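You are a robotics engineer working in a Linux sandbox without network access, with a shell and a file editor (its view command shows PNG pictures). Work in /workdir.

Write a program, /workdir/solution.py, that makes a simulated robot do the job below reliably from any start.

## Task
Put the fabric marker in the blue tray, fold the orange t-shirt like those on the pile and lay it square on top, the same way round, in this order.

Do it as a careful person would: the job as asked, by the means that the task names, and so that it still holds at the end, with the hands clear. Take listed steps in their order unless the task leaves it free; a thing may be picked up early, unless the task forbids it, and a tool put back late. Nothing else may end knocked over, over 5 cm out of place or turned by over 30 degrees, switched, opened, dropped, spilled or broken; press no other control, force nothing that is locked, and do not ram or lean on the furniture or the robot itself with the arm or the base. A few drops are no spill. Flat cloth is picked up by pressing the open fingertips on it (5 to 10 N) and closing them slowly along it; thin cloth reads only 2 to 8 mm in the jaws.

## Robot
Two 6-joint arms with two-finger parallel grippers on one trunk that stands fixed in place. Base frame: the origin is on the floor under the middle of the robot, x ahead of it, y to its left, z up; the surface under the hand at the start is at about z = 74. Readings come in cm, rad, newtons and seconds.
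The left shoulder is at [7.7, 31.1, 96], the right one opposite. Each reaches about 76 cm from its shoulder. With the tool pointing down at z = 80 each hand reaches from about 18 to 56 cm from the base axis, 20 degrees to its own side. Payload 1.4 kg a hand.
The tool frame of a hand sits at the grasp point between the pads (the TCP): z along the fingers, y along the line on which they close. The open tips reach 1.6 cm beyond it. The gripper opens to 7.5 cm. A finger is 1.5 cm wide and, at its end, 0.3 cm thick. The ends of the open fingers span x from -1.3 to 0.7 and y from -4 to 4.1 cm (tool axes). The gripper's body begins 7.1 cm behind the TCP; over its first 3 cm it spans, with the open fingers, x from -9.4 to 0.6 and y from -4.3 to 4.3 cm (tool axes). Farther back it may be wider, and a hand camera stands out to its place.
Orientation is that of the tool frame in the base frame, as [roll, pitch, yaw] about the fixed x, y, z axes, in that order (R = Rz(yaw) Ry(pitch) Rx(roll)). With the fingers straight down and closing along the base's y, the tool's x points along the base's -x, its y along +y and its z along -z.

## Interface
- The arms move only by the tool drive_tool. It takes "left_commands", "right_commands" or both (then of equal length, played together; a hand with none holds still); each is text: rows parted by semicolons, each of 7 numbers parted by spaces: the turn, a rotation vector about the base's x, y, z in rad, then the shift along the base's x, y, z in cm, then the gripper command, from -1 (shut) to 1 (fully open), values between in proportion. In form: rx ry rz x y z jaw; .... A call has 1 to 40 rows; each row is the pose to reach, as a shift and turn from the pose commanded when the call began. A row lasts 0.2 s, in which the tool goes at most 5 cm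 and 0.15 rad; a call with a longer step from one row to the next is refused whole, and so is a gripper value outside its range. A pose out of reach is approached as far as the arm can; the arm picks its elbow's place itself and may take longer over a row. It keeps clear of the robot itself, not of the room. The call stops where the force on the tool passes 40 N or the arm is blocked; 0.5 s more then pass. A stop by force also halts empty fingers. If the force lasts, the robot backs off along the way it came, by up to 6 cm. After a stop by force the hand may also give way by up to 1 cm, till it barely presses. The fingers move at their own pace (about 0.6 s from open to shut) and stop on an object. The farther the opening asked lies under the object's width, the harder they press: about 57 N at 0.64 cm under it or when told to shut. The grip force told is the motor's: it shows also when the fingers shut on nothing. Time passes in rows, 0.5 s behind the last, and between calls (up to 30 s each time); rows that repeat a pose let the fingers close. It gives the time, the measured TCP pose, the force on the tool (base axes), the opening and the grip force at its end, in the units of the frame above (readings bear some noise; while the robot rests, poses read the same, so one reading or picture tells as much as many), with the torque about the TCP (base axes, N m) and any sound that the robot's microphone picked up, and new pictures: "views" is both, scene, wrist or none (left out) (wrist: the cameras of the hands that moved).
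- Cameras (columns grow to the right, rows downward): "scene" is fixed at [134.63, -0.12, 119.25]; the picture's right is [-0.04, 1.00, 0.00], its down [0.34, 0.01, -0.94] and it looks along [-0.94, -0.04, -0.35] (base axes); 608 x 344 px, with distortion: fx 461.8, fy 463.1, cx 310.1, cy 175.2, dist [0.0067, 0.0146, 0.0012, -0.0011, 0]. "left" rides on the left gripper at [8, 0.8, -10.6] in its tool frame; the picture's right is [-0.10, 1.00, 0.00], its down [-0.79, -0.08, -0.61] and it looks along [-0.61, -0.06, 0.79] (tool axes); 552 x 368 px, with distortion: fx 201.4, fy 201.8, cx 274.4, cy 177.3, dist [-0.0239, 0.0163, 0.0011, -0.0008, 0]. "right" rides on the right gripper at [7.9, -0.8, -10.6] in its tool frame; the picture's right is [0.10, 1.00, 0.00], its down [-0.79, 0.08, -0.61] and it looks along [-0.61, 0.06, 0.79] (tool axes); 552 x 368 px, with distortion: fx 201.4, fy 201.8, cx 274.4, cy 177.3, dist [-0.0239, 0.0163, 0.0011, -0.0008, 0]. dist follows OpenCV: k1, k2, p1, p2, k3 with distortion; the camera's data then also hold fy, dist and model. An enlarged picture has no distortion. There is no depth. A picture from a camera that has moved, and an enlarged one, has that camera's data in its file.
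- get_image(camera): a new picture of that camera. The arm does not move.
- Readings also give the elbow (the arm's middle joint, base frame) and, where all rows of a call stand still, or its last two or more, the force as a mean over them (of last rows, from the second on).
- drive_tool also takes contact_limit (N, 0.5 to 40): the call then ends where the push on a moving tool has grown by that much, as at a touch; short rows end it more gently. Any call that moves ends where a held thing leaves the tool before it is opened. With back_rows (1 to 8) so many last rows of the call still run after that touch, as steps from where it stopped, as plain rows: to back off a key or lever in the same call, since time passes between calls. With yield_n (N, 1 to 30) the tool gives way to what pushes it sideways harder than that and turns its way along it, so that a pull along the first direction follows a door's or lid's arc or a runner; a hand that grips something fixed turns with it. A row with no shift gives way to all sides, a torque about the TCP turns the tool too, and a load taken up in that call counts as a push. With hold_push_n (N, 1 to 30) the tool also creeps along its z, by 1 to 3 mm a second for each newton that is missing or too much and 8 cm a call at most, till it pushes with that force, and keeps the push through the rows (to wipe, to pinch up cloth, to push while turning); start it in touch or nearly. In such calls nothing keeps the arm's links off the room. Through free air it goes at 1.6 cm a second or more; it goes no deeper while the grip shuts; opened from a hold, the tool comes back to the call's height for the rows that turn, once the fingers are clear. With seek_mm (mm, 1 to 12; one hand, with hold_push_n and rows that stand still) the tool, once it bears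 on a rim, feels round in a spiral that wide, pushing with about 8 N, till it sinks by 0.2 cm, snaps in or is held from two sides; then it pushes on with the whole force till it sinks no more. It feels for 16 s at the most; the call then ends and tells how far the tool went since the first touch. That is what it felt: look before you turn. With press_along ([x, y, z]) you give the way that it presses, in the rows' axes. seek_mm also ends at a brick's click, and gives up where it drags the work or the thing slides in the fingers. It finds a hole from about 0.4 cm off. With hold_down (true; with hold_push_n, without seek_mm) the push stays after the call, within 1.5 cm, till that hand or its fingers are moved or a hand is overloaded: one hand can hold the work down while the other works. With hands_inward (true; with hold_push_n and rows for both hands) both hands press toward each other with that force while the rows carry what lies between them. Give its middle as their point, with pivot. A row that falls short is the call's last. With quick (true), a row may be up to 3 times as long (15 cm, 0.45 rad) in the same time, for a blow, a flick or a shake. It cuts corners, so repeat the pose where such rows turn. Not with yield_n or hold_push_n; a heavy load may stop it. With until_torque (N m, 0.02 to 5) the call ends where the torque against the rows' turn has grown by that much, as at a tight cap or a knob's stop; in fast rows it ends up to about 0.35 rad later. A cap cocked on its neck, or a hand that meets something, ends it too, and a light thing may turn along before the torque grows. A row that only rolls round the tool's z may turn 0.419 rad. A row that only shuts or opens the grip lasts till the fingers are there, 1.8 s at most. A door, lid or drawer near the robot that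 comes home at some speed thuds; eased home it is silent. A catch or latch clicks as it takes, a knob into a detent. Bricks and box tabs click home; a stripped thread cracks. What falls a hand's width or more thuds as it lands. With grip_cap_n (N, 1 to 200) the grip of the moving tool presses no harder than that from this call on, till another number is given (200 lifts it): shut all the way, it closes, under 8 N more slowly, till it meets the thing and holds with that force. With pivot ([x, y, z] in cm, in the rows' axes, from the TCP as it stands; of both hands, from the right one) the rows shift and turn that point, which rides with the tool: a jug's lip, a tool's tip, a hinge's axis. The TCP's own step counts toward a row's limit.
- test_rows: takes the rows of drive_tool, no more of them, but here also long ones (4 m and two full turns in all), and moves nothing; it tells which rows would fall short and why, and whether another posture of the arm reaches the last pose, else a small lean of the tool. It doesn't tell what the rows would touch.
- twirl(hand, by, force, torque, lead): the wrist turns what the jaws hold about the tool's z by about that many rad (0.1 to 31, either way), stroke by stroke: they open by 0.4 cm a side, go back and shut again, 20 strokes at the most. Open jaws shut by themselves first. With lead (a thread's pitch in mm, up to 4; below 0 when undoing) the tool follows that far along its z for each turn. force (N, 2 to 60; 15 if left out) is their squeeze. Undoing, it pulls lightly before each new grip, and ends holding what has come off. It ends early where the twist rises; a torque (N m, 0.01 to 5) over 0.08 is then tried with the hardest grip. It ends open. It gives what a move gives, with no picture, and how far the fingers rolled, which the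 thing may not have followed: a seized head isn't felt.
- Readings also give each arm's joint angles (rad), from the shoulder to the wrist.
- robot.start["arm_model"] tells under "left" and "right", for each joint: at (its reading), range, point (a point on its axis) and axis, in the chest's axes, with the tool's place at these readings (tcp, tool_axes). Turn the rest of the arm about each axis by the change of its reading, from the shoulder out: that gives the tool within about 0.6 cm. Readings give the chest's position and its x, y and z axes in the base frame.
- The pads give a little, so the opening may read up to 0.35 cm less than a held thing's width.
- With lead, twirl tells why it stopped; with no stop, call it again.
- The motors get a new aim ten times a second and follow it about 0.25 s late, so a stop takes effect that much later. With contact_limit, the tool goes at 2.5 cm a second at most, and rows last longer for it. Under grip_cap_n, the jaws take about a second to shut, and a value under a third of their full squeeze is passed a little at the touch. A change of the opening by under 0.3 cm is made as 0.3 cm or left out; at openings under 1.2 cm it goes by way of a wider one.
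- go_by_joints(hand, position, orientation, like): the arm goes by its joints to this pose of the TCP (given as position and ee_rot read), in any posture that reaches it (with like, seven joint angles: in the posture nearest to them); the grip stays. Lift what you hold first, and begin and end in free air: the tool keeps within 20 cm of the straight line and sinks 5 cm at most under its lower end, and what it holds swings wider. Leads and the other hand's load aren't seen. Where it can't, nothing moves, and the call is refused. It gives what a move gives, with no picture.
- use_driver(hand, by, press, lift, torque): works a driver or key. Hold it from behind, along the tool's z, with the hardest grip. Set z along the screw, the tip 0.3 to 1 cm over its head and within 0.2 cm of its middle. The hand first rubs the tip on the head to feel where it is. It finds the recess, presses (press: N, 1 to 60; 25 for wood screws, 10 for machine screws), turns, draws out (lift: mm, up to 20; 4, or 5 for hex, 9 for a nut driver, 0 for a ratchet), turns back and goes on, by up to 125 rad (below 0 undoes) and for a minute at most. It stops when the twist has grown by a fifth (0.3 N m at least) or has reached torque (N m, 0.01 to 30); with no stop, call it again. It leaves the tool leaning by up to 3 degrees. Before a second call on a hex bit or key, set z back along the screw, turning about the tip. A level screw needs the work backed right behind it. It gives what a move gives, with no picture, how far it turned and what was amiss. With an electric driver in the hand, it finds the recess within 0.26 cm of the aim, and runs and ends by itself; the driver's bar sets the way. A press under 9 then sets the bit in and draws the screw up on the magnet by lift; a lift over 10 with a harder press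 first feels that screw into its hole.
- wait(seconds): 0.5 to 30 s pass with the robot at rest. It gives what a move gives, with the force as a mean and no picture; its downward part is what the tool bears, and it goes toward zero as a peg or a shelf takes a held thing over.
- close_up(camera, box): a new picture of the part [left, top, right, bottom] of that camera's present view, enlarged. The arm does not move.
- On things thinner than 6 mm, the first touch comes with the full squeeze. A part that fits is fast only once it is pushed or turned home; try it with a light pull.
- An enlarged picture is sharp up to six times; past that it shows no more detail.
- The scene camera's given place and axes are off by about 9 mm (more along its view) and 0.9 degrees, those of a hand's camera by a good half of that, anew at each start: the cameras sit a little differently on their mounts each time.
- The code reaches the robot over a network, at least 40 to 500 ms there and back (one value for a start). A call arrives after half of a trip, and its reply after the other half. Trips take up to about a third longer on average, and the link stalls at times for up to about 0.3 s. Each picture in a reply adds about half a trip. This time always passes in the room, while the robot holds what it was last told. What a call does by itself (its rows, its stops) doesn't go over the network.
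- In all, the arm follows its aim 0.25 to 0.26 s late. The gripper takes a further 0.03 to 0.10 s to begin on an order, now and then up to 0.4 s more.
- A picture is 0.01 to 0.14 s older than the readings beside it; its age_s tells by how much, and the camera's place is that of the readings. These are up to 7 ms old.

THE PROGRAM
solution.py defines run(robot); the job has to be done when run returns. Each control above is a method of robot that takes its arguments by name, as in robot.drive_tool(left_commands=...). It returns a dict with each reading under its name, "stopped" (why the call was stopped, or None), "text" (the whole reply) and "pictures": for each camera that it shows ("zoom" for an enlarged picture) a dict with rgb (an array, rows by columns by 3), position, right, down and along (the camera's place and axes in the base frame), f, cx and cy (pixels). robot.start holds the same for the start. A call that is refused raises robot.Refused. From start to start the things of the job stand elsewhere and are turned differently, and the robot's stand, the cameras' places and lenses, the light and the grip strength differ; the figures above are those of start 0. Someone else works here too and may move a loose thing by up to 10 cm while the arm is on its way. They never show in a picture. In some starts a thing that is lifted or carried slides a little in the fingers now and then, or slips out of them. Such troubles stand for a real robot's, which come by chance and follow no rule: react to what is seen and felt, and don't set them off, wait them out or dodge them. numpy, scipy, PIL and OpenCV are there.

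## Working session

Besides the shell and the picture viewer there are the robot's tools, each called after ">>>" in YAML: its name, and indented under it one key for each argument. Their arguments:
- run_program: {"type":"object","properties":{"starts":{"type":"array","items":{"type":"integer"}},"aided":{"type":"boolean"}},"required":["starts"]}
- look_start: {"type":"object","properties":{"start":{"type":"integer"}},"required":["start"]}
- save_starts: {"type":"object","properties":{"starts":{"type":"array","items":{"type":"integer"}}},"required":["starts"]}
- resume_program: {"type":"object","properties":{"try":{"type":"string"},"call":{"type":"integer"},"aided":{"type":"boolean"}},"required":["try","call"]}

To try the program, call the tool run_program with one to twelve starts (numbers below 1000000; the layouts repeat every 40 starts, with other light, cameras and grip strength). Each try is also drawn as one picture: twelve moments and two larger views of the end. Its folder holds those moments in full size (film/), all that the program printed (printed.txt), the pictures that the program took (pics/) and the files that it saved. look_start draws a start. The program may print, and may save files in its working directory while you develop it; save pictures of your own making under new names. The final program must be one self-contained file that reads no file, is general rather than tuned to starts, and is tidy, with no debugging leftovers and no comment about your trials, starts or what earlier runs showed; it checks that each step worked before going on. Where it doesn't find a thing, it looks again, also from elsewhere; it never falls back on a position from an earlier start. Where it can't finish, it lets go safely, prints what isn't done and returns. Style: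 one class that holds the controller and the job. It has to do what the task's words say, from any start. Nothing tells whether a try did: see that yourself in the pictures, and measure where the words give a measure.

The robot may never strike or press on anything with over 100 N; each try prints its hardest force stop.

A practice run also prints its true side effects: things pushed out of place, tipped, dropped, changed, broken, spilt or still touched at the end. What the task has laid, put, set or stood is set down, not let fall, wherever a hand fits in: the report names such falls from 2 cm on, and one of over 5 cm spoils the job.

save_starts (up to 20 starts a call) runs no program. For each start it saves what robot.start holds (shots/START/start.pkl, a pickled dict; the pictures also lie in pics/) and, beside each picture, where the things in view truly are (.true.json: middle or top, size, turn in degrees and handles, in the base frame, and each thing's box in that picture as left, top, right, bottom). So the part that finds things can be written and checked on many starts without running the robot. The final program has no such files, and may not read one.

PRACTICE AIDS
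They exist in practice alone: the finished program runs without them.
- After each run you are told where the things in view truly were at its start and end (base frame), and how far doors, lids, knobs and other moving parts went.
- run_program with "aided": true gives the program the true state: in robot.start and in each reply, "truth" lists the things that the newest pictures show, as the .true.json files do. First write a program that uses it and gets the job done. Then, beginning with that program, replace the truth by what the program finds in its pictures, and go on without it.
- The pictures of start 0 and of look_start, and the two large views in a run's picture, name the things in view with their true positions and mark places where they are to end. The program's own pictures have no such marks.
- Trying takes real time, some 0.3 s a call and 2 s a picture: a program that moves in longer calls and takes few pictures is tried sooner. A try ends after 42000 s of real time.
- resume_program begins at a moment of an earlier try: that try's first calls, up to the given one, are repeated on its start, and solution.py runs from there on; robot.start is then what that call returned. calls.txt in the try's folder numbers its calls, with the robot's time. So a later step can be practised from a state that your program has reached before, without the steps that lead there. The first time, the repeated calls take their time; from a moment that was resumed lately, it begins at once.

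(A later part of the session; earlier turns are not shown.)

>>> run_program:
  starts: [313,314,315,316,317,318,319,320,321,322,323,324]

```text
start 313: the program ran to its end; ended at 209 s after 85 calls; force stops 0; side effects: none; picture: runs/070_start313/film.png
truly, at the start (base frame, cm): fabric marker middle [40.7, 40.6, 74.8], turned -45.0 degrees; blue tray top [61.5, -37.3, 74.4], turned -66.0 degrees; orange t-shirt middle [42.8, 1.0, 74.2], its own corners (two of the hem, then the upper outer ends) [[18.5, 16.0, 74.2], [20.9, -17.2, 74.2], [56.0, -23.3, 74.3], [52.5, 27.0, 74.3]], the middle of its top edge [63.1, 2.5, 74.2], 100% lying open; folded orange t-shirt middle [30.3, -30.2, 79.2], turned -86.0 degrees; folded orange t-shirt middle [30.4, -29.8, 77.1], turned -85.0 degrees; folded orange t-shirt middle [31.1, -30.5, 75.0], turned -87.0 degrees
truly, at the end (base frame, cm): fabric marker middle [60.9, -37.5, 75.2], turned -64.0 degrees; blue tray top [61.5, -37.3, 74.4], turned -66.0 degrees; orange t-shirt middle [28.9, -30.1, 81.8], its own corners (two of the hem, then the upper outer ends) [[34.8, -28.8, 81.9], [37.0, -29.8, 81.6], [32.8, -25.5, 82.1], [33.4, -34.9, 81.5]], the middle of its top edge [40.5, -29.9, 80.4], 26% lying open; folded orange t-shirt middle [30.3, -30.2, 79.2], turned -86.0 degrees; folded orange t-shirt middle [30.4, -29.8, 77.1], turned -85.0 degrees; folded orange t-shirt middle [31.1, -30.5, 75.0], turned -87.0 degrees
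Done: the marker is in the tray and the t-shirt lies folded on the pile.

start 314: the program ran to its end; ended at 213 s after 85 calls; force stops 0; side effects: none; picture: runs/070_start314/film.png
truly, at the start (base frame, cm): fabric marker middle [36.6, 30.1, 74.8], turned -32.0 degrees; blue tray top [60.7, -37.1, 74.4], turned -99.0 degrees; orange t-shirt middle [42.8, 1.0, 74.2], its own corners (two of the hem, then the upper outer ends) [[18.5, 16.0, 74.2], [20.9, -17.2, 74.2], [56.0, -23.3, 74.3], [52.5, 27.0, 74.3]], the middle of its top edge [63.1, 2.5, 74.2], 100% lying open; folded orange t-shirt middle [29.3, -34.7, 79.2], turned -89.0 degrees; folded orange t-shirt middle [29.4, -34.5, 77.1], turned -88.0 degrees; folded orange t-shirt middle [29.8, -35.2, 75.0], turned -90.0 degrees; blue tray middle [60.7, -37.1, 75.5], turned -99.0 degrees
truly, at the end (base frame, cm): fabric marker middle [59.9, -37.0, 75.2], turned 81.0 degrees; blue tray top [60.3, -37.0, 74.4], turned -99.0 degrees; orange t-shirt middle [28.7, -34.9, 81.7], its own corners (two of the hem, then the upper outer ends) [[38.6, -28.5, 81.3], [37.4, -38.5, 80.7], [34.2, -35.0, 81.1], [32.7, -40.0, 81.6]], the middle of its top edge [40.2, -33.7, 80.4], 27% lying open; folded orange t-shirt middle [29.3, -34.7, 79.2], turned -89.0 degrees; folded orange t-shirt middle [29.4, -34.5, 77.1], turned -88.0 degrees; folded orange t-shirt middle [29.8, -35.2, 75.0], turned -90.0 degrees; blue tray middle [60.3, -37.0, 75.5], turned -99.0 degrees
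Done: the marker is in the tray and the t-shirt lies folded on the pile.

start 315: the program ran to its end; ended at 242 s after 85 calls; force stops 0; side effects: none; picture: runs/070_start315/film.png
truly, at the start (base frame, cm): fabric marker middle [43.8, 38.9, 74.8], turned 0.0 degrees; blue tray top [65.0, -37.4, 74.4], turned -75.0 degrees; orange t-shirt middle [42.8, 1.0, 74.2], its own corners (two of the hem, then the upper outer ends) [[18.5, 16.0, 74.2], [20.9, -17.2, 74.2], [56.0, -23.3, 74.3], [52.5, 27.0, 74.3]], the middle of its top edge [63.1, 2.5, 74.2], 100% lying open; folded orange t-shirt middle [31.5, -36.0, 79.2], turned -90.0 degrees; folded orange t-shirt middle [31.7, -35.9, 77.1], turned -89.0 degrees; folded orange t-shirt middle [32.0, -36.7, 75.0], turned -91.0 degrees
truly, at the end (base frame, cm): fabric marker middle [64.2, -37.5, 75.2], turned -72.0 degrees; blue tray top [64.6, -37.4, 74.4], turned -74.0 degrees; orange t-shirt middle [29.9, -35.9, 81.8], its own corners (two of the hem, then the upper outer ends) [[39.2, -31.7, 80.8], [37.7, -35.1, 81.6], [34.0, -33.4, 81.6], [33.4, -41.4, 81.3]], the middle of its top edge [41.1, -36.5, 80.4], 26% lying open; folded orange t-shirt middle [31.5, -36.0, 79.2], turned -90.0 degrees; folded orange t-shirt middle [31.7, -35.9, 77.1], turned -89.0 degrees; folded orange t-shirt middle [32.0, -36.7, 75.0], turned -91.0 degrees
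Done: the marker is in the tray and the t-shirt lies folded on the pile.

start 316: the program ran to its end; ended at 209 s after 85 calls; force stops 0; side effects: none; picture: runs/070_start316/film.png
truly, at the start (base frame, cm): fabric marker middle [44.9, 39.3, 74.8], turned -45.0 degrees; blue tray top [60.3, -35.8, 74.4], turned -57.0 degrees; orange t-shirt middle [42.8, 1.0, 74.2], its own corners (two of the hem, then the upper outer ends) [[18.5, 16.0, 74.2], [20.9, -17.2, 74.2], [56.0, -23.3, 74.3], [52.5, 27.0, 74.3]], the middle of its top edge [63.1, 2.5, 74.2], 100% lying open; folded orange t-shirt middle [31.5, -30.2, 79.2], turned -90.0 degrees; folded orange t-shirt middle [31.6, -30.1, 77.1], turned -89.0 degrees; folded orange t-shirt middle [32.0, -30.9, 75.0], turned -91.0 degrees; blue tray middle [60.3, -35.8, 75.5], turned -57.0 degrees
truly, at the end (base frame, cm): fabric marker middle [60.0, -36.3, 75.2], turned -57.0 degrees; blue tray top [60.3, -35.8, 74.4], turned -57.0 degrees; orange t-shirt middle [30.6, -30.0, 81.7], its own corners (two of the hem, then the upper outer ends) [[40.3, -26.7, 80.7], [39.3, -30.3, 81.6], [34.4, -23.9, 82.2], [34.8, -36.6, 81.2]], the middle of its top edge [42.1, -30.4, 80.4], 25% lying open; folded orange t-shirt middle [31.5, -30.2, 79.2], turned -90.0 degrees; folded orange t-shirt middle [31.6, -30.1, 77.1], turned -89.0 degrees; folded orange t-shirt middle [32.0, -30.9, 75.0], turned -91.0 degrees; blue tray middle [60.3, -35.8, 75.5], turned -57.0 degrees
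Done: the marker is in the tray and the t-shirt lies folded on the pile.

start 317: the program ran to its end; ended at 213 s after 85 calls; force stops 0; side effects: none; picture: runs/070_start317/film.png
truly, at the start (base frame, cm): fabric marker middle [40.1, 41.7, 74.8], turned 13.0 degrees; blue tray top [64.2, -38.3, 74.4], turned -104.0 degrees; orange t-shirt middle [42.8, 1.0, 74.2], its own corners (two of the hem, then the upper outer ends) [[18.5, 16.0, 74.2], [20.9, -17.2, 74.2], [56.0, -23.3, 74.3], [52.5, 27.0, 74.3]], the middle of its top edge [63.1, 2.5, 74.2], 100% lying open; folded orange t-shirt middle [30.9, -36.0, 79.2], turned -80.0 degrees; folded orange t-shirt middle [30.9, -35.5, 77.1], turned -79.0 degrees; folded orange t-shirt middle [31.6, -35.9, 75.0], turned -82.0 degrees
truly, at the end (base frame, cm): fabric marker middle [63.8, -38.3, 75.2], turned 74.0 degrees; blue tray top [63.9, -38.3, 74.4], turned -102.0 degrees; orange t-shirt middle [29.8, -36.4, 81.7], its own corners (two of the hem, then the upper outer ends) [[37.6, -25.5, 81.3], [38.8, -37.6, 81.1], [35.7, -38.1, 81.6], [35.2, -41.1, 82.1]], the middle of its top edge [41.3, -35.5, 80.4], 28% lying open; folded orange t-shirt middle [30.9, -36.0, 79.2], turned -80.0 degrees; folded orange t-shirt middle [30.9, -35.5, 77.1], turned -79.0 degrees; folded orange t-shirt middle [31.6, -35.9, 75.0], turned -82.0 degrees
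Done: the marker is in the tray and the t-shirt lies folded on the pile.

start 318: the program ran to its end; ended at 260 s after 100 calls; force stops 0; side effects: none; picture: runs/070_start318/film.png
truly, at the start (base frame, cm): fabric marker middle [46.4, 39.8, 74.8], turned -13.0 degrees; blue tray top [59.6, -39.2, 74.4], turned -96.0 degrees; orange t-shirt middle [42.8, 1.0, 74.2], its own corners (two of the hem, then the upper outer ends) [[18.5, 16.0, 74.2], [20.9, -17.2, 74.2], [56.0, -23.3, 74.3], [52.5, 27.0, 74.3]], the middle of its top edge [63.1, 2.5, 74.2], 100% lying open; folded orange t-shirt middle [32.3, -35.6, 79.2], turned -89.0 degrees; folded orange t-shirt middle [32.4, -35.5, 77.1], turned -88.0 degrees; folded orange t-shirt middle [32.8, -36.2, 75.0], turned -91.0 degrees; blue tray middle [59.6, -39.2, 75.5], turned -96.0 degrees
truly, at the end (base frame, cm): fabric marker middle [58.7, -39.8, 75.2], turned -96.0 degrees; blue tray top [60.1, -39.3, 74.4], turned -96.0 degrees; orange t-shirt middle [31.7, -35.5, 81.8], its own corners (two of the hem, then the upper outer ends) [[38.0, -31.5, 82.5], [41.5, -40.7, 81.3], [35.4, -33.4, 82.3], [36.3, -41.5, 82.6]], the middle of its top edge [42.6, -36.2, 80.4], 26% lying open; folded orange t-shirt middle [32.3, -35.6, 79.2], turned -89.0 degrees; folded orange t-shirt middle [32.4, -35.5, 77.1], turned -88.0 degrees; folded orange t-shirt middle [32.8, -36.2, 75.0], turned -91.0 degrees; blue tray middle [60.1, -39.3, 75.5], turned -96.0 degrees
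Done: the marker is in the tray and the t-shirt lies folded on the pile.

start 319: the program ran to its end; ended at 234 s after 85 calls; force stops 0; side effects: none; picture: runs/070_start319/film.png
truly, at the start (base frame, cm): fabric marker middle [50.0, 40.2, 74.8], turned -5.0 degrees; blue tray top [60.0, -40.9, 74.4], turned -75.0 degrees; orange t-shirt middle [42.8, 1.0, 74.2], its own corners (two of the hem, then the upper outer ends) [[18.5, 16.0, 74.2], [20.9, -17.2, 74.2], [56.0, -23.3, 74.3], [52.5, 27.0, 74.3]], the middle of its top edge [63.1, 2.5, 74.2], 100% lying open; folded orange t-shirt middle [31.5, -34.6, 79.2], turned -94.0 degrees; folded orange t-shirt middle [31.4, -34.8, 77.1], turned -93.0 degrees; folded orange t-shirt middle [31.9, -35.6, 75.0], turned -95.0 degrees
truly, at the end (base frame, cm): fabric marker middle [59.5, -41.2, 75.2], turned -73.0 degrees; blue tray top [60.2, -40.8, 74.4], turned -75.0 degrees; orange t-shirt middle [29.8, -34.5, 81.8], its own corners (two of the hem, then the upper outer ends) [[37.6, -32.8, 81.6], [38.5, -37.5, 80.9], [36.1, -35.8, 81.7], [33.5, -39.6, 82.2]], the middle of its top edge [40.8, -34.8, 80.4], 25% lying open; folded orange t-shirt middle [31.5, -34.6, 79.2], turned -94.0 degrees; folded orange t-shirt middle [31.4, -34.8, 77.1], turned -93.0 degrees; folded orange t-shirt middle [31.9, -35.6, 75.0], turned -95.0 degrees; blue tray middle [60.2, -40.8, 75.5], turned -75.0 degrees
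Done: the marker is in the tray and the t-shirt lies folded on the pile.

start 320: the program ran to its end; ended at 218 s after 85 calls; force stops 0; side effects: none; picture: runs/070_start320/film.png
truly, at the start (base frame, cm): fabric marker middle [50.5, 30.7, 74.8], turned 8.0 degrees; blue tray top [63.6, -37.5, 74.4], turned -72.0 degrees; orange t-shirt middle [42.8, 1.0, 74.2], its own corners (two of the hem, then the upper outer ends) [[18.5, 16.0, 74.2], [20.9, -17.2, 74.2], [56.0, -23.3, 74.3], [52.5, 27.0, 74.3]], the middle of its top edge [63.1, 2.5, 74.2], 100% lying open; folded orange t-shirt middle [30.0, -32.4, 79.2], turned -89.0 degrees; folded orange t-shirt middle [30.1, -32.3, 77.1], turned -88.0 degrees; folded orange t-shirt middle [30.6, -33.0, 75.0], turned -90.0 degrees
truly, at the end (base frame, cm): fabric marker middle [62.7, -37.5, 75.2], turned -71.0 degrees; blue tray top [63.6, -37.5, 74.4], turned -72.0 degrees; orange t-shirt middle [29.3, -32.3, 82.0], its own corners (two of the hem, then the upper outer ends) [[34.0, -29.7, 82.1], [38.0, -32.5, 80.8], [32.1, -31.6, 81.9], [34.6, -39.1, 82.3]], the middle of its top edge [40.5, -32.0, 80.4], 26% lying open; folded orange t-shirt middle [30.0, -32.4, 79.2], turned -89.0 degrees; folded orange t-shirt middle [30.1, -32.3, 77.1], turned -88.0 degrees; folded orange t-shirt middle [30.6, -33.0, 75.0], turned -90.0 degrees
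Done: the marker is in the tray and the t-shirt lies folded on the pile.

start 321: the program ran to its end; ended at 228 s after 85 calls; force stops 0; side effects: none; picture: runs/070_start321/film.png
truly, at the start (base frame, cm): fabric marker middle [49.9, 38.8, 74.8], turned -33.0 degrees; blue tray top [62.7, -36.3, 74.4], turned -77.0 degrees; orange t-shirt middle [42.8, 1.0, 74.2], its own corners (two of the hem, then the upper outer ends) [[18.5, 16.0, 74.2], [20.9, -17.2, 74.2], [56.0, -23.3, 74.3], [52.5, 27.0, 74.3]], the middle of its top edge [63.1, 2.5, 74.2], 100% lying open; folded orange t-shirt middle [31.1, -35.8, 79.2], turned -91.0 degrees; folded orange t-shirt middle [31.0, -35.8, 77.1], turned -90.0 degrees; folded orange t-shirt middle [31.5, -36.6, 75.0], turned -93.0 degrees
truly, at the end (base frame, cm): fabric marker middle [62.0, -36.5, 75.2], turned -77.0 degrees; blue tray top [62.6, -36.3, 74.4], turned -77.0 degrees; orange t-shirt middle [30.3, -35.7, 81.7], its own corners (two of the hem, then the upper outer ends) [[38.2, -33.9, 80.4], [39.4, -37.1, 81.1], [35.0, -34.7, 81.6], [34.0, -43.2, 82.5]], the middle of its top edge [41.8, -36.6, 80.4], 26% lying open; folded orange t-shirt middle [31.1, -35.8, 79.2], turned -91.0 degrees; folded orange t-shirt middle [31.0, -35.8, 77.1], turned -90.0 degrees; folded orange t-shirt middle [31.5, -36.6, 75.0], turned -93.0 degrees
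Done: the marker is in the tray and the t-shirt lies folded on the pile.

start 322: the program ran to its end; ended at 237 s after 86 calls; force stops 0; side effects: none; picture: runs/070_start322/film.png
truly, at the start (base frame, cm): fabric marker middle [55.5, 35.6, 74.8], turned -27.0 degrees; blue tray top [64.5, -37.2, 74.4], turned -93.0 degrees; orange t-shirt middle [42.8, 1.0, 74.2], its own corners (two of the hem, then the upper outer ends) [[18.5, 16.0, 74.2], [20.9, -17.2, 74.2], [56.0, -23.3, 74.3], [52.5, 27.0, 74.3]], the middle of its top edge [63.1, 2.5, 74.2], 100% lying open; folded orange t-shirt middle [31.5, -37.2, 79.2], turned -84.0 degrees; folded orange t-shirt middle [31.6, -36.7, 77.1], turned -83.0 degrees; folded orange t-shirt middle [32.3, -37.3, 75.0], turned -85.0 degrees
truly, at the end (base frame, cm): fabric marker middle [63.5, -37.1, 75.2], turned -91.0 degrees; blue tray top [64.2, -37.1, 74.4], turned -93.0 degrees; orange t-shirt middle [30.9, -37.2, 81.7], its own corners (two of the hem, then the upper outer ends) [[37.6, -34.6, 81.0], [40.3, -38.3, 81.0], [36.2, -32.1, 82.5], [35.2, -44.3, 82.1]], the middle of its top edge [42.3, -36.3, 80.4], 26% lying open; folded orange t-shirt middle [31.5, -37.2, 79.2], turned -84.0 degrees; folded orange t-shirt middle [31.6, -36.7, 77.1], turned -83.0 degrees; folded orange t-shirt middle [32.3, -37.3, 75.0], turned -85.0 degrees
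Done: the marker is in the tray and the t-shirt lies folded on the pile.

start 323: the program ran to its end; ended at 223 s after 89 calls; force stops 0; side effects: none; picture: runs/070_start323/film.png
truly, at the start (base frame, cm): fabric marker middle [37.6, 32.4, 74.8], turned 11.0 degrees; blue tray top [60.4, -40.7, 74.4], turned -66.0 degrees; orange t-shirt middle [42.8, 1.0, 74.2], its own corners (two of the hem, then the upper outer ends) [[18.5, 16.0, 74.2], [20.9, -17.2, 74.2], [56.0, -23.3, 74.3], [52.5, 27.0, 74.3]], the middle of its top edge [63.1, 2.5, 74.2], 100% lying open; folded orange t-shirt middle [30.8, -32.2, 79.2], turned -92.0 degrees; folded orange t-shirt middle [30.7, -32.3, 77.1], turned -91.0 degrees; folded orange t-shirt middle [31.2, -33.1, 75.0], turned -93.0 degrees
truly, at the end (base frame, cm): fabric marker middle [60.2, -41.0, 75.2], turned -66.0 degrees; blue tray top [60.4, -40.7, 74.4], turned -66.0 degrees; orange t-shirt middle [29.9, -31.5, 81.9], its own corners (two of the hem, then the upper outer ends) [[38.2, -28.0, 80.6], [39.7, -36.1, 80.9], [35.5, -33.0, 81.3], [34.8, -36.3, 82.4]], the middle of its top edge [40.2, -29.7, 80.4], 25% lying open; folded orange t-shirt middle [30.8, -32.2, 79.2], turned -92.0 degrees; folded orange t-shirt middle [30.6, -32.3, 77.1], turned -91.0 degrees; folded orange t-shirt middle [31.2, -33.1, 75.0], turned -93.0 degrees
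Done: the marker is in the tray and the t-shirt lies folded on the pile.

start 324: the program ran to its end; ended at 259 s after 93 calls; force stops 0; side effects: none; picture: runs/070_start324/film.png
truly, at the start (base frame, cm): fabric marker middle [40.2, 27.3, 74.8], turned -10.0 degrees; blue tray top [61.3, -39.5, 74.4], turned -55.0 degrees; orange t-shirt middle [42.8, 1.0, 74.2], its own corners (two of the hem, then the upper outer ends) [[18.5, 16.0, 74.2], [20.9, -17.2, 74.2], [56.0, -23.3, 74.3], [52.5, 27.0, 74.3]], the middle of its top edge [63.1, 2.5, 74.2], 100% lying open; folded orange t-shirt middle [29.1, -36.6, 79.2], turned -90.0 degrees; folded orange t-shirt middle [29.2, -36.5, 77.1], turned -89.0 degrees; folded orange t-shirt middle [29.6, -37.3, 75.0], turned -91.0 degrees; blue tray middle [61.3, -39.5, 75.5], turned -55.0 degrees
truly, at the end (base frame, cm): fabric marker middle [60.5, -39.5, 75.2], turned -53.0 degrees; blue tray top [61.3, -39.5, 74.4], turned -55.0 degrees; orange t-shirt middle [27.2, -37.3, 82.0], its own corners (two of the hem, then the upper outer ends) [[34.0, -36.3, 82.6], [35.1, -39.1, 81.5], [31.2, -32.5, 82.8], [30.7, -43.1, 82.3]], the middle of its top edge [38.9, -39.0, 80.4], 25% lying open; folded orange t-shirt middle [29.1, -36.6, 79.2], turned -90.0 degrees; folded orange t-shirt middle [29.2, -36.5, 77.1], turned -89.0 degrees; folded orange t-shirt middle [29.6, -37.3, 75.0], turned -91.0 degrees
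Done: the marker is in the tray and the t-shirt lies folded on the pile.
```

>>> save_starts:
  starts: [313,314,315,316,317,318,319,320,321,322,323,324]

```text
shots/313: start.pkl, pics/000_scene.true.json, pics/000_right.true.json, pics/000_left.true.json
shots/314: start.pkl, pics/000_scene.true.json, pics/000_right.true.json, pics/000_left.true.json
shots/315: start.pkl, pics/000_scene.true.json, pics/000_right.true.json, pics/000_left.true.json
shots/316: start.pkl, pics/000_scene.true.json, pics/000_right.true.json, pics/000_left.true.json
shots/317: start.pkl, pics/000_scene.true.json, pics/000_right.true.json, pics/000_left.true.json
shots/318: start.pkl, pics/000_scene.true.json, pics/000_right.true.json, pics/000_left.true.json
shots/319: start.pkl, pics/000_scene.true.json, pics/000_right.true.json, pics/000_left.true.json
shots/320: start.pkl, pics/000_scene.true.json, pics/000_right.true.json, pics/000_left.true.json
shots/321: start.pkl, pics/000_scene.true.json, pics/000_right.true.json, pics/000_left.true.json
shots/322: start.pkl, pics/000_scene.true.json, pics/000_right.true.json, pics/000_left.true.json
shots/323: start.pkl, pics/000_scene.true.json, pics/000_right.true.json, pics/000_left.true.json
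shots/324: start.pkl, pics/000_scene.true.json, pics/000_right.true.json, pics/000_left.true.json
```

```bash
cd /workdir; cmp solution.py dev/final_066.py && echo same; ls -d runs/070* | wc -l; ls shots/324; cd dev; export OMP_NUM_THREADS=1 OPENBLAS_NUM_THREADS=1; timeout 570 python3 judge.py 070
```

```text
same
12
pics
start.pkl
070_start313 pile u -11.7 11.5 v -9.1 9.1 | with shirt u -11.4 11.8 v -8.9 9.1 | top +3.8 like 0.85 off +1.2 +0.2
070_start314 pile u -11.4 11.3 v -9.1 9.0 | with shirt u -11.3 12.3 v -8.9 9.7 | top +3.5 like 0.93 off +1.5 +0.8
070_start315 pile u -12.8 11.7 v -9.3 9.2 | with shirt u -11.6 11.6 v -9.1 9.3 | top +4.5 like 0.90 off +0.8 +0.2
070_start316 pile u -11.6 11.1 v -9.2 9.1 | with shirt u -11.3 11.6 v -8.7 9.1 | top +3.8 like 0.83 off +1.0 +0.2
070_start317 pile u -11.6 11.4 v -9.2 9.1 | with shirt u -11.1 12.3 v -9.7 11.1 | top +3.0 like 0.89 off +1.2 -0.2
070_start318 pile u -11.3 11.2 v -9.2 9.2 | with shirt u -11.0 11.9 v -9.9 10.2 | top +4.0 like 0.78 off +1.0 +0.8
070_start319 pile u -12.7 11.8 v -9.5 9.1 | with shirt u -11.8 11.3 v -8.8 9.0 | top +2.8 like 0.93 off +1.0 +0.5
070_start320 pile u -11.4 11.2 v -9.1 9.1 | with shirt u -10.8 11.7 v -8.8 9.4 | top +5.5 like 0.81 off +1.2 +0.5
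070_start321 pile u -11.2 11.2 v -9.2 9.1 | with shirt u -10.8 11.9 v -9.4 8.8 | top +3.8 like 0.82 off +1.2 +0.2
070_start322 pile u -11.3 11.2 v -9.2 9.0 | with shirt u -11.1 12.3 v -10.0 9.1 | top +3.0 like 0.87 off +1.2 +0.2
070_start323 pile u -11.8 11.1 v -9.7 9.2 | with shirt u -11.1 11.8 v -8.7 10.9 | top +2.5 like 0.72 off +0.5 +2.0
070_start324 pile u -11.3 11.3 v -8.8 9.0 | with shirt u -11.7 11.5 v -10.1 8.8 | top +4.5 like 0.56 off +0.8 -0.5
```

View /workdir/pics/a.png

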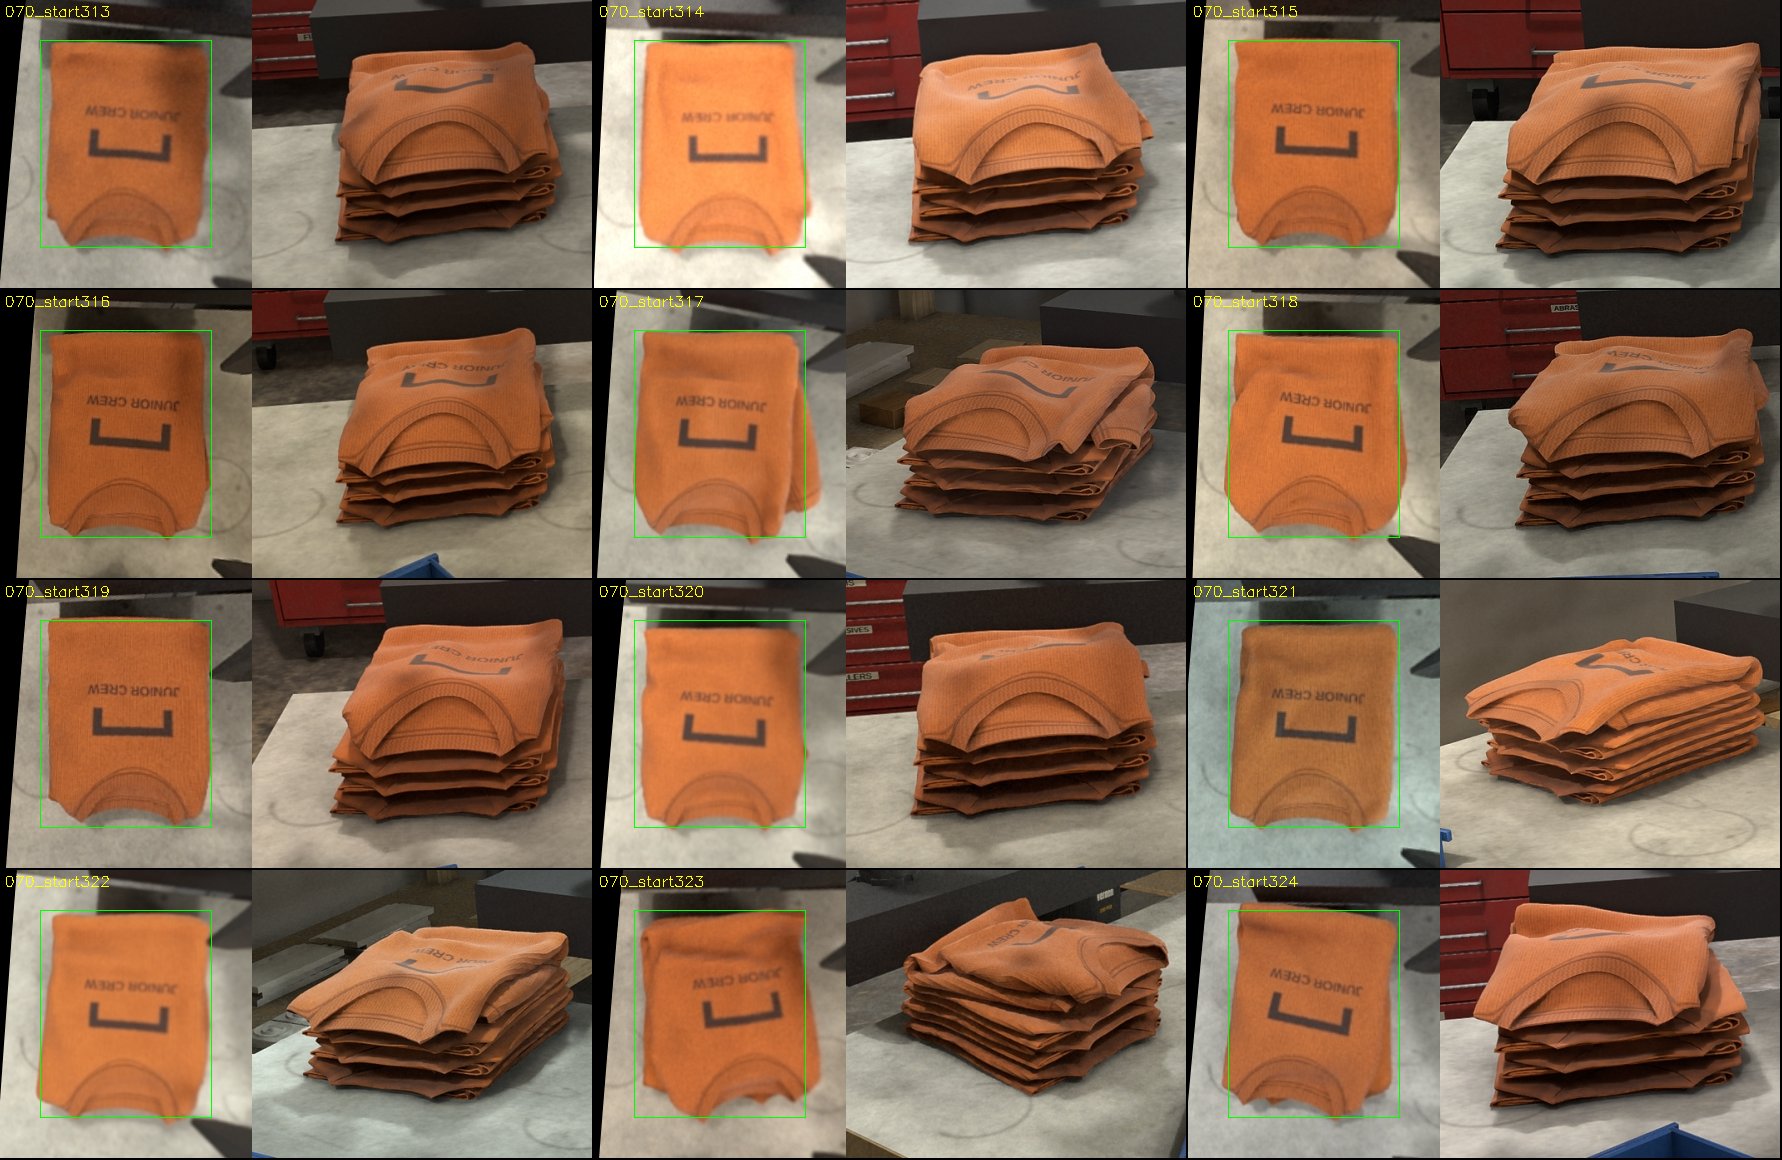

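```bash
cd /workdir/dev; cat strips.py; cat lat.py; cat mkpb.py; cat pbtab.py; cat off.py
```

```text
from judge import *
def one(d):
    j,V=replay(d); i=max(i for i in range(3,len(V)-1) if [v['camera'] for v in V[i-3:i+2]]==['right','left','right','scene','right']); F=V[i-2:i+1]
    s=j.find_strip(F); t=S.unit(s['angle']); n=S.unit(s['angle']+np.pi/2); sc=8
    A,B=np.meshgrid(np.arange(-3,47,1/sc),np.arange(-13,13,1/sc),indexing='ij'); tint=j.blend(F[:2],s['hem']+A[...,None]*t+B[...,None]*n+S.UP*.4)[0]
    im=np.ascontiguousarray(np.clip(tint*170,0,255).astype(np.uint8))
    for y in(-8.7,8.7): cv2.line(im,(int((13+y)*sc),0),(int((13+y)*sc),400),(0,255,0),1)
    cv2.putText(im,os.path.basename(d)[9:],(4,16),0,.5,(255,0,255),1)
    z=F[2]['rgb']; z=cv2.resize(z,(int(z.shape[1]*200/z.shape[0]),200),interpolation=cv2.INTER_AREA)
    e=np.array([[s['v'][abs(s['u']-u)<.5].min(),s['v'][abs(s['u']-u)<.5].max()] for u in (1.5,5,10,15,21,28,35,40)])
    return os.path.basename(d)+' w%.1f R'%s['width']+str(e[:,0].round(1))+' L'+str(e[:,1].round(1)),im
if __name__=='__main__':
    from multiprocessing import Pool
    cv2.setNumThreads(1)
    R=Pool(2).map(one,sorted(sum([glob.glob('/workdir/runs/'+a+'*') for a in sys.argv[1:]],[]),key=lambda s:int(s.split('start')[1])),1)
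    print('\n'.join(r[0] for r in R)); show([r[1] for r in R],6)
"""outline of the laid shirt in the true pile's frame; each side from the camera that is nearest above it"""
from judge import *
def final(d):
    c='/tmp/f_'+os.path.basename(d)+'.pkl'
    if not os.path.exists(c):
        j,V=replay(d); last=max(i for i in range(2,len(V)) if [v['camera'] for v in V[i-2:i+1]]==['right','right','scene'])
        i=max(i for i in range(3,len(V)-1) if [v['camera'] for v in V[i-3:i+2]]==['right','left','right','scene','right'])
        st=j.find_strip(V[i-2:i+1]); F=V[last-2:last+1]
        for v in F: v.pop('specks',None)
        pickle.dump(({a:b for a,b in j.__dict__.items() if a in('pile','shirt','finger_mask','table_colour')},F,st),open(c,'wb'))
    D,F,st=pickle.load(open(c,'rb')); j=S.ShirtFolder.__new__(S.ShirtFolder); j.__dict__.update(D); return j,F,st
def one(d):
    j,F,st=final(d); p=j.pile; k=int(d.split('start')[1])
    P=max([x for x in truth(k)['folded orange t-shirt']],key=lambda t:t['centre'][2]); a=np.radians(P['yaw']+90); t=S.unit(a); n=S.unit(a+np.pi/2); m=np.r_[P['centre'][:2],p['middle'][2]]
    E=[]
    for v in F[:2]:
        pts=j.patches([v],S.around(m,17),[m[2]+1.0],S.is_orange,0.85)[0]; E.append(((pts-m)@t,(pts-m)@n))
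    e=lambda a,b:(E[0][1][(E[0][0]>a)&(E[0][0]<b)].min(),E[1][1][(E[1][0]>a)&(E[1][0]<b)].max())
    sl=st['v'][st['u']<8]
    r=[m[1],np.degrees(a),(F[0]['place']-m)@n,(F[1]['place']-m)@n,*e(-12,-5),*e(-5,2),*e(2,14),max(E[0][0].min(),E[1][0].min()),min(E[0][0].max(),E[1][0].max()),st['width'],sl.min(),sl.max()]
    sc=8; A=plane(j,F[0],m+S.UP*1.2,t,n,(-14,15),(-14,0),sc); B=plane(j,F[1],m+S.UP*1.2,t,n,(-14,15),(0,14),sc); im=np.ascontiguousarray(np.hstack([A,B]))
    cv2.rectangle(im,(int((14-9.45)*sc),int((14-11.45)*sc)),(int((14+9.45)*sc),int((14+11.45)*sc)),(0,255,0),1); cv2.putText(im,os.path.basename(d).replace('start',''),(4,12),0,.45,(255,255,0),1)
    return os.path.basename(d),r,im
if __name__=='__main__':
    from multiprocessing import Pool
    cv2.setNumThreads(1); ims=[]
    print(' '*14,' '.join(a.rjust(5) for a in 'y ang c0 c1 nR nL mR mL fR fL u0 u1 sw sR sL'.split()))
    for a in sys.argv[1:]:
        R=sorted(Pool(2).map(one,glob.glob('/workdir/runs/'+a+'*'),1),key=lambda r:r[0]); ims+=[r[2] for r in R]
        for n,x,_ in R: print(n.ljust(14),' '.join('%5.1f'%y for y in x))
        X=np.array([r[1] for r in R]); print('median'.ljust(14),' '.join('%5.1f'%y for y in np.median(X,0)))
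    show(ims,6)
"""mkpb.py : dev build whose fold takes parameters from VAR, keyed by the start's readings"""
import pickle,sys,glob,numpy as np
def build(variants,extra=''):
    src=''.join(open(f).read() for f in sorted(glob.glob('/workdir/src/*.py')))
    def sub(a,b):
        nonlocal src
        assert src.count(a)==1,a
        src=src.replace(a,b)
    sub('    PRESS = 8.5 ','    LIFT=8; LAY=8; DROP=3; START=3.1; CROSS=0.5; SHIFT=0.9; GSHIFT=0.0; GAPE=5.0; RPITCH=0.42\n    PRESS = 8.5 ')
    sub('/ 2 - 0.5\n        edges','/ 2 - self.CROSS\n        edges')
    sub('facing, t) for t in eased(8)])','facing, t) for t in eased(self.LIFT)])')
    sub('/ 2 + 3.1) + leftward * 0.9','/ 2 + self.START) + leftward * self.SHIFT')
    sub('middle + line * SIDE[hand] * spacing / 2','middle + line * (SIDE[hand] * spacing / 2 + self.GSHIFT)')
    sub('pile["angle"], 1) for t in eased(3)]','pile["angle"], 1) for t in eased(self.DROP)]')
    sub('arc(0.9 * t) for t in eased(8)','arc(0.9 * t) for t in eased(self.LAY)')
    sub('facing), 5.0','facing), self.GAPE'); sub('"right": 0.42}','"right": self.RPITCH}')
    keys={}
    for k in variants:
        st=pickle.load(open(f'/workdir/shots/{k}/start.pkl','rb')); keys[k]=[*st['left_position'],*st['right_position'],*st['pictures']['scene']['position']]
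    tail=f"\nKEYS={ {k:[float(x) for x in v] for k,v in keys.items()} }\nVAR={variants}\n"+'''def which(robot):
    s=robot.start; v=np.array([*s["left_position"],*s["right_position"],*s["pictures"]["scene"]["position"]])
    return min(KEYS,key=lambda k:np.abs(v-KEYS[k]).sum())
'''
    log=open('/workdir/dev/d_log.py').read().replace('SHOTS={3:24,6:14,7:17}','SHOTS={}')
    open('/workdir/solution.py','w').write(src+log+extra+tail); compile(src+log+extra+tail,'s','exec')
def pb(starts,F,sign=1):
    g=np.array([1,1,-1,1,1,1,-1,-1,-1,1,-1]); M=np.array([np.roll(g,i) for i in range(11)]+[-np.ones(11,int)])*sign
    return {k:{a:b for f,m in zip(F,row) for a,b in f[int(m>0)].items()} for k,row in zip(starts,M)}
"""pbtab.py prefix...: outline metrics of dev runs with their parameters, and main effects"""
from hang import *
from off import show
import glob,os
def one(d):
    c='/tmp/p_'+os.path.basename(d)+'.pkl'
    if os.path.exists(c): return pickle.load(open(c,'rb'))
    r=os.path.basename(d); j=load(r); k=j.keep; var=eval(open(d+'/out.txt').readline().split(' ',2)[-1]) or {}
    if 'final' not in k: return r,var,None,None
    p=j.pile; t=S.unit(p['angle']); n=S.unit(p['angle']+np.pi/2); sc=9; F=k['final']
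    pts=j.patches(F[:2],S.around(p['middle'],20),[p['middle'][2]+1.2],S.is_orange,0.85)[0]; u=(pts-p['middle'])@t; v=(pts-p['middle'])@n
    e=lambda a,b:(v[(u>a)&(u<b)].min(),v[(u>a)&(u<b)].max())
    T=[x for x in k['truth final'] if x['name']=='orange t-shirt'][0]; P=max([x for x in k['truth final'] if x['name']=='folded orange t-shirt'],key=lambda t:t['centre'][2]); a=np.radians(P['yaw']+180)
    c4=(np.array(T['own_corners'])-P['centre'])@S.unit(a); s=k['strip']; w=[np.ptp(s['v'][abs(s['u']-x)<.5]) for x in (2,21,37)]
    TS=[x for x in k['truth strip'] if x['name']=='orange t-shirt'][0]; cs=(np.array(TS['own_corners'])-s['hem'])@S.unit(s['angle']+np.pi/2)
    m=dict(wh=w[0],wm=w[1],wc=w[2],sL=cs[0],sR=-cs[1],u0=u.min(),u1=u.max(),farR=-e(0,14)[0],farL=e(0,14)[1],farW=np.ptp(e(0,14)),hemL=c4[0],hemR=-c4[1],top=T['top_z']-80)
    b=plane(j,F[0],p['middle']+S.UP*1.6+t*.5,t,n,(-16,16),(-14,14),sc); cv2.rectangle(b,(int((14-9.45)*sc),int((16-11.45)*sc)),(int((14+9.45)*sc),int((16+11.45)*sc)),(0,255,0),1)
    cv2.putText(b,r,(4,16),0,.5,(255,255,0),1); pickle.dump((r,var,m,b),open(c,'wb')); return r,var,m,b
if __name__=='__main__':
    R=[one(d) for d in sorted(sum((glob.glob(f'/workdir/runs/{a}*') for a in sys.argv[1:] if a[0]!='-'),[]))]
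    last=[a for a in sys.argv[1:] if a[0]!='-'][-1]; R=[x for x in R if x[2] or print(x[0],'no final',x[1])]
    print(' '*9,' '.join(a.rjust(5) for a in R[0][2]),'|',' '.join(a[:5].rjust(5) for a in R[-1][1]))
    for r,var,m,b in R:
        if r.startswith(last): print(r[:3],r[9:].ljust(5),' '.join('%5.1f'%x for x in m.values()),'|',' '.join('%5s'%x for x in var.values()))
    G=[x for x in R if '-'+x[0][9:] not in sys.argv]
    Y=np.array([list(x[2].values()) for x in G]); print('mean'.ljust(9),' '.join('%5.1f'%x for x in Y.mean(0))); print('sd'.ljust(9),' '.join('%5.1f'%x for x in Y.std(0)))
    for f in R[-1][1]:
        X=np.array([x[1].get(f,np.nan) for x in G],float); ok=~np.isnan(X); hi=X>np.nanmean(X)
        if f not in('SHIFT','START') and np.ptp(X[ok])>0: print(f[:9].ljust(9),' '.join('%+5.1f'%x for x in Y[hi&ok].mean(0)-Y[~hi&ok].mean(0)))
    show([x[3] for x in R if x[0].startswith(last)],6)
"""offline helpers: rebuild a survey from a run's raw.pkl"""
import sys,pickle,cv2,numpy as np,json,glob,types,os
np.set_printoptions(precision=2,suppress=True,linewidth=200)
def module():
    m=types.ModuleType('S'); src=''.join(open(f).read() for f in sorted(glob.glob('/workdir/src/*.py'))); exec(compile(src,'S','exec'),m.__dict__); return m
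S=module()
class R: pass
def truth(k):
    o={}
    for f in glob.glob(f'/workdir/shots/{k%40}/pics/*.true.json'):
        d=json.load(open(f)); d=d if isinstance(d,list) else d.get('things',d)
        for t in d: o.setdefault(t['name'],[]).append(t)
    return o
def survey(k,run='014',fresh=False):
    r=R(); r.start=pickle.load(open(f'/workdir/shots/{k%40}/start.pkl','rb')); j=S.ShirtFolder(r)
    c=f'/tmp/sv_{run}_{k}.pkl'
    if os.path.exists(c) and not fresh:
        d,v=pickle.load(open(c,'rb')); j.__dict__.update(d); return j,v
    v,_,_=pickle.load(open(f'/workdir/runs/{run}_start{k}/raw.pkl','rb'))
    for h in S.HANDS: j.find_fingers(h,[x for x in v if x['camera']==h])
    j.make_map(v); pickle.dump(({a:b for a,b in j.__dict__.items() if a not in('robot','sift')},v),open(c,'wb')); return j,v
KS=[40,43,46,49,52,55,58,61,64,67,70,73]
def show(ims,cols,out='/workdir/pics/a.png'):
    ims=[np.clip(i,0,255).astype(np.uint8) for i in ims]; ims=[np.dstack([i]*3) if i.ndim==2 else i for i in ims]
    h=max(i.shape[0] for i in ims); w=max(i.shape[1] for i in ims)
    ims=[np.pad(i,((0,h-i.shape[0]+2),(0,w-i.shape[1]+2),(0,0))) for i in ims]
    while len(ims)%cols: ims.append(ims[0]*0)
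    cv2.imwrite(out,np.vstack([np.hstack(ims[i:i+cols]) for i in range(0,len(ims),cols)])[:,:,::-1])
```

```bash
cd /workdir; for s in 317 323 324; do echo == $s; tail -32 runs/070_start$s/calls.txt | awk '{printf "%s:%s:%s ", $1,$2,substr($4,1,5)}'; echo; ls runs/070_start$s/film runs/070_start$s/pics | tr '\n' ' '; echo; done
```

```text
== 317
54:110.8:drive 55:114.8:drive 56:116.5:drive 57:118.3:drive 58:124.6:drive 59:130.2:drive 60:132.2:drive 61:137.7:drive 62:139.7:drive 63:141.6:drive 64:146.2:drive 65:146.4:get_i 66:154.1:drive 67:154.3:get_i 68:155.0:get_i 69:155.8:close 70:160.2:drive 71:161.9:drive 72:172.0:drive 73:173.7:drive 74:176.9:drive 75:182.3:drive 76:186.7:drive 77:189.5:drive 78:191.9:drive 79:198.3:drive 80:201.4:drive 81:201.7:get_i 82:207.9:drive 83:208.2:get_i 84:212.3:drive 85:212.6:close 
runs/070_start317/film: 00_0s.png 01_15s.png 02_39s.png 03_51s.png 04_63s.png 05_85s.png 06_98s.png 07_118s.png 08_132s.png 09_154s.png 10_198s.png 11_213s.png  runs/070_start317/pics: 000_left.json 000_left.png 000_right.json 000_right.png 000_scene.json 000_scene.png 002_left.json 002_left.png 003_right.json 003_right.png 006_left.json 006_left.png 007_right.json 007_right.png 009_left.json 009_left.png 011_right.json 011_right.png 014_left.json 014_left.png 015_right.json 015_right.png 017_left.json 017_left.png 018_right.json 018_right.png 019_zoom.json 019_zoom.png 021_zoom.json 021_zoom.png 024_left.json 024_left.png 036_left.json 036_left.png 038_zoom.json 038_zoom.png 040_zoom.json 040_zoom.png 043_right.json 043_right.png 051_zoom.json 051_zoom.png 056_right.json 056_right.png 059_zoom.json 059_zoom.png 060_zoom.json 060_zoom.png 063_left.json 063_left.png 064_right.json 064_right.png 085_right.json 085_right.png 088_left.json 088_left.png 089_right.json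 089_right.png 090_zoom.json 090_zoom.png 105_right.json 105_right.png 107_right.json 107_right.png 110_zoom.json 110_zoom.png 
== 323
58:122.7:drive 59:128.1:drive 60:129.9:drive 61:135.3:drive 62:137.1:drive 63:138.9:drive 64:143.4:drive 65:143.5:get_i 66:151.0:drive 67:151.1:get_i 68:151.5:get_i 69:152.1:close 70:156.2:drive 71:157.8:drive 72:172.3:drive 73:173.9:drive 74:175.4:drive 75:176.2:drive 76:185.7:drive 77:187.3:drive 78:190.4:drive 79:195.3:drive 80:199.6:drive 81:202.1:drive 82:203.9:drive 83:209.9:drive 84:212.6:drive 85:212.7:get_i 86:218.8:drive 87:218.9:get_i 88:223.3:drive 89:223.4:close 
runs/070_start323/film: 00_0s.png 01_19s.png 02_42s.png 03_55s.png 04_71s.png 05_87s.png 06_98s.png 07_123s.png 08_137s.png 09_172s.png 10_200s.png 11_223s.png  runs/070_start323/pics: 000_left.json 000_left.png 000_right.json 000_right.png 000_scene.json 000_scene.png 002_left.json 002_left.png 003_right.json 003_right.png 006_left.json 006_left.png 007_right.json 007_right.png 009_left.json 009_left.png 010_right.json 010_right.png 013_left.json 013_left.png 014_right.json 014_right.png 016_left.json 016_left.png 017_right.json 017_right.png 018_zoom.json 018_zoom.png 019_zoom.json 019_zoom.png 022_left.json 022_left.png 034_left.json 034_left.png 036_zoom.json 036_zoom.png 037_zoom.json 037_zoom.png 040_right.json 040_right.png 048_zoom.json 048_zoom.png 053_right.json 053_right.png 055_zoom.json 055_zoom.png 056_zoom.json 056_zoom.png 059_left.json 059_left.png 060_right.json 060_right.png 080_right.json 080_right.png 083_left.json 083_left.png 084_right.json 084_right.png 085_zoom.json 085_zoom.png 105_right.json 105_right.png 107_right.json 107_right.png 109_zoom.json 109_zoom.png 
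== 324
62:159.0:drive 63:164.8:drive 64:167.3:drive 65:173.0:drive 66:175.1:drive 67:177.3:drive 68:182.1:drive 69:182.4:get_i 70:190.4:drive 71:190.8:get_i 72:191.9:get_i 73:192.9:close 74:197.6:drive 75:199.5:drive 76:204.3:drive 77:206.2:drive 78:208.1:drive 79:209.2:drive 80:214.4:drive 81:216.3:drive 82:219.7:drive 83:225.3:drive 84:230.6:drive 85:233.4:drive 86:235.9:drive 87:242.8:drive 88:246.0:drive 89:246.4:get_i 90:252.9:drive 91:253.3:get_i 92:258.1:drive 93:258.5:close 
runs/070_start324/film: 00_0s.png 01_16s.png 02_28s.png 03_58s.png 04_79s.png 05_95s.png 06_117s.png 07_134s.png 08_173s.png 09_204s.png 10_231s.png 11_259s.png  runs/070_start324/pics: 000_left.json 000_left.png 000_right.json 000_right.png 000_scene.json 000_scene.png 002_left.json 002_left.png 003_right.json 003_right.png 006_left.json 006_left.png 008_right.json 008_right.png 011_left.json 011_left.png 012_right.json 012_right.png 015_left.json 015_left.png 016_right.json 016_right.png 019_left.json 019_left.png 020_right.json 020_right.png 021_zoom.json 021_zoom.png 022_zoom.json 022_zoom.png 025_left.json 025_left.png 037_left.json 037_left.png 040_zoom.json 040_zoom.png 041_zoom.json 041_zoom.png 044_right.json 044_right.png 052_zoom.json 052_zoom.png 057_right.json 057_right.png 060_zoom.json 060_zoom.png 061_zoom.json 061_zoom.png 064_left.json 064_left.png 065_right.json 065_right.png 090_right.json 090_right.png 093_left.json 093_left.png 094_right.json 094_right.png 095_zoom.json 095_zoom.png 116_right.json 116_right.png 118_right.json 118_right.png 121_zoom.json 121_zoom.png 
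```

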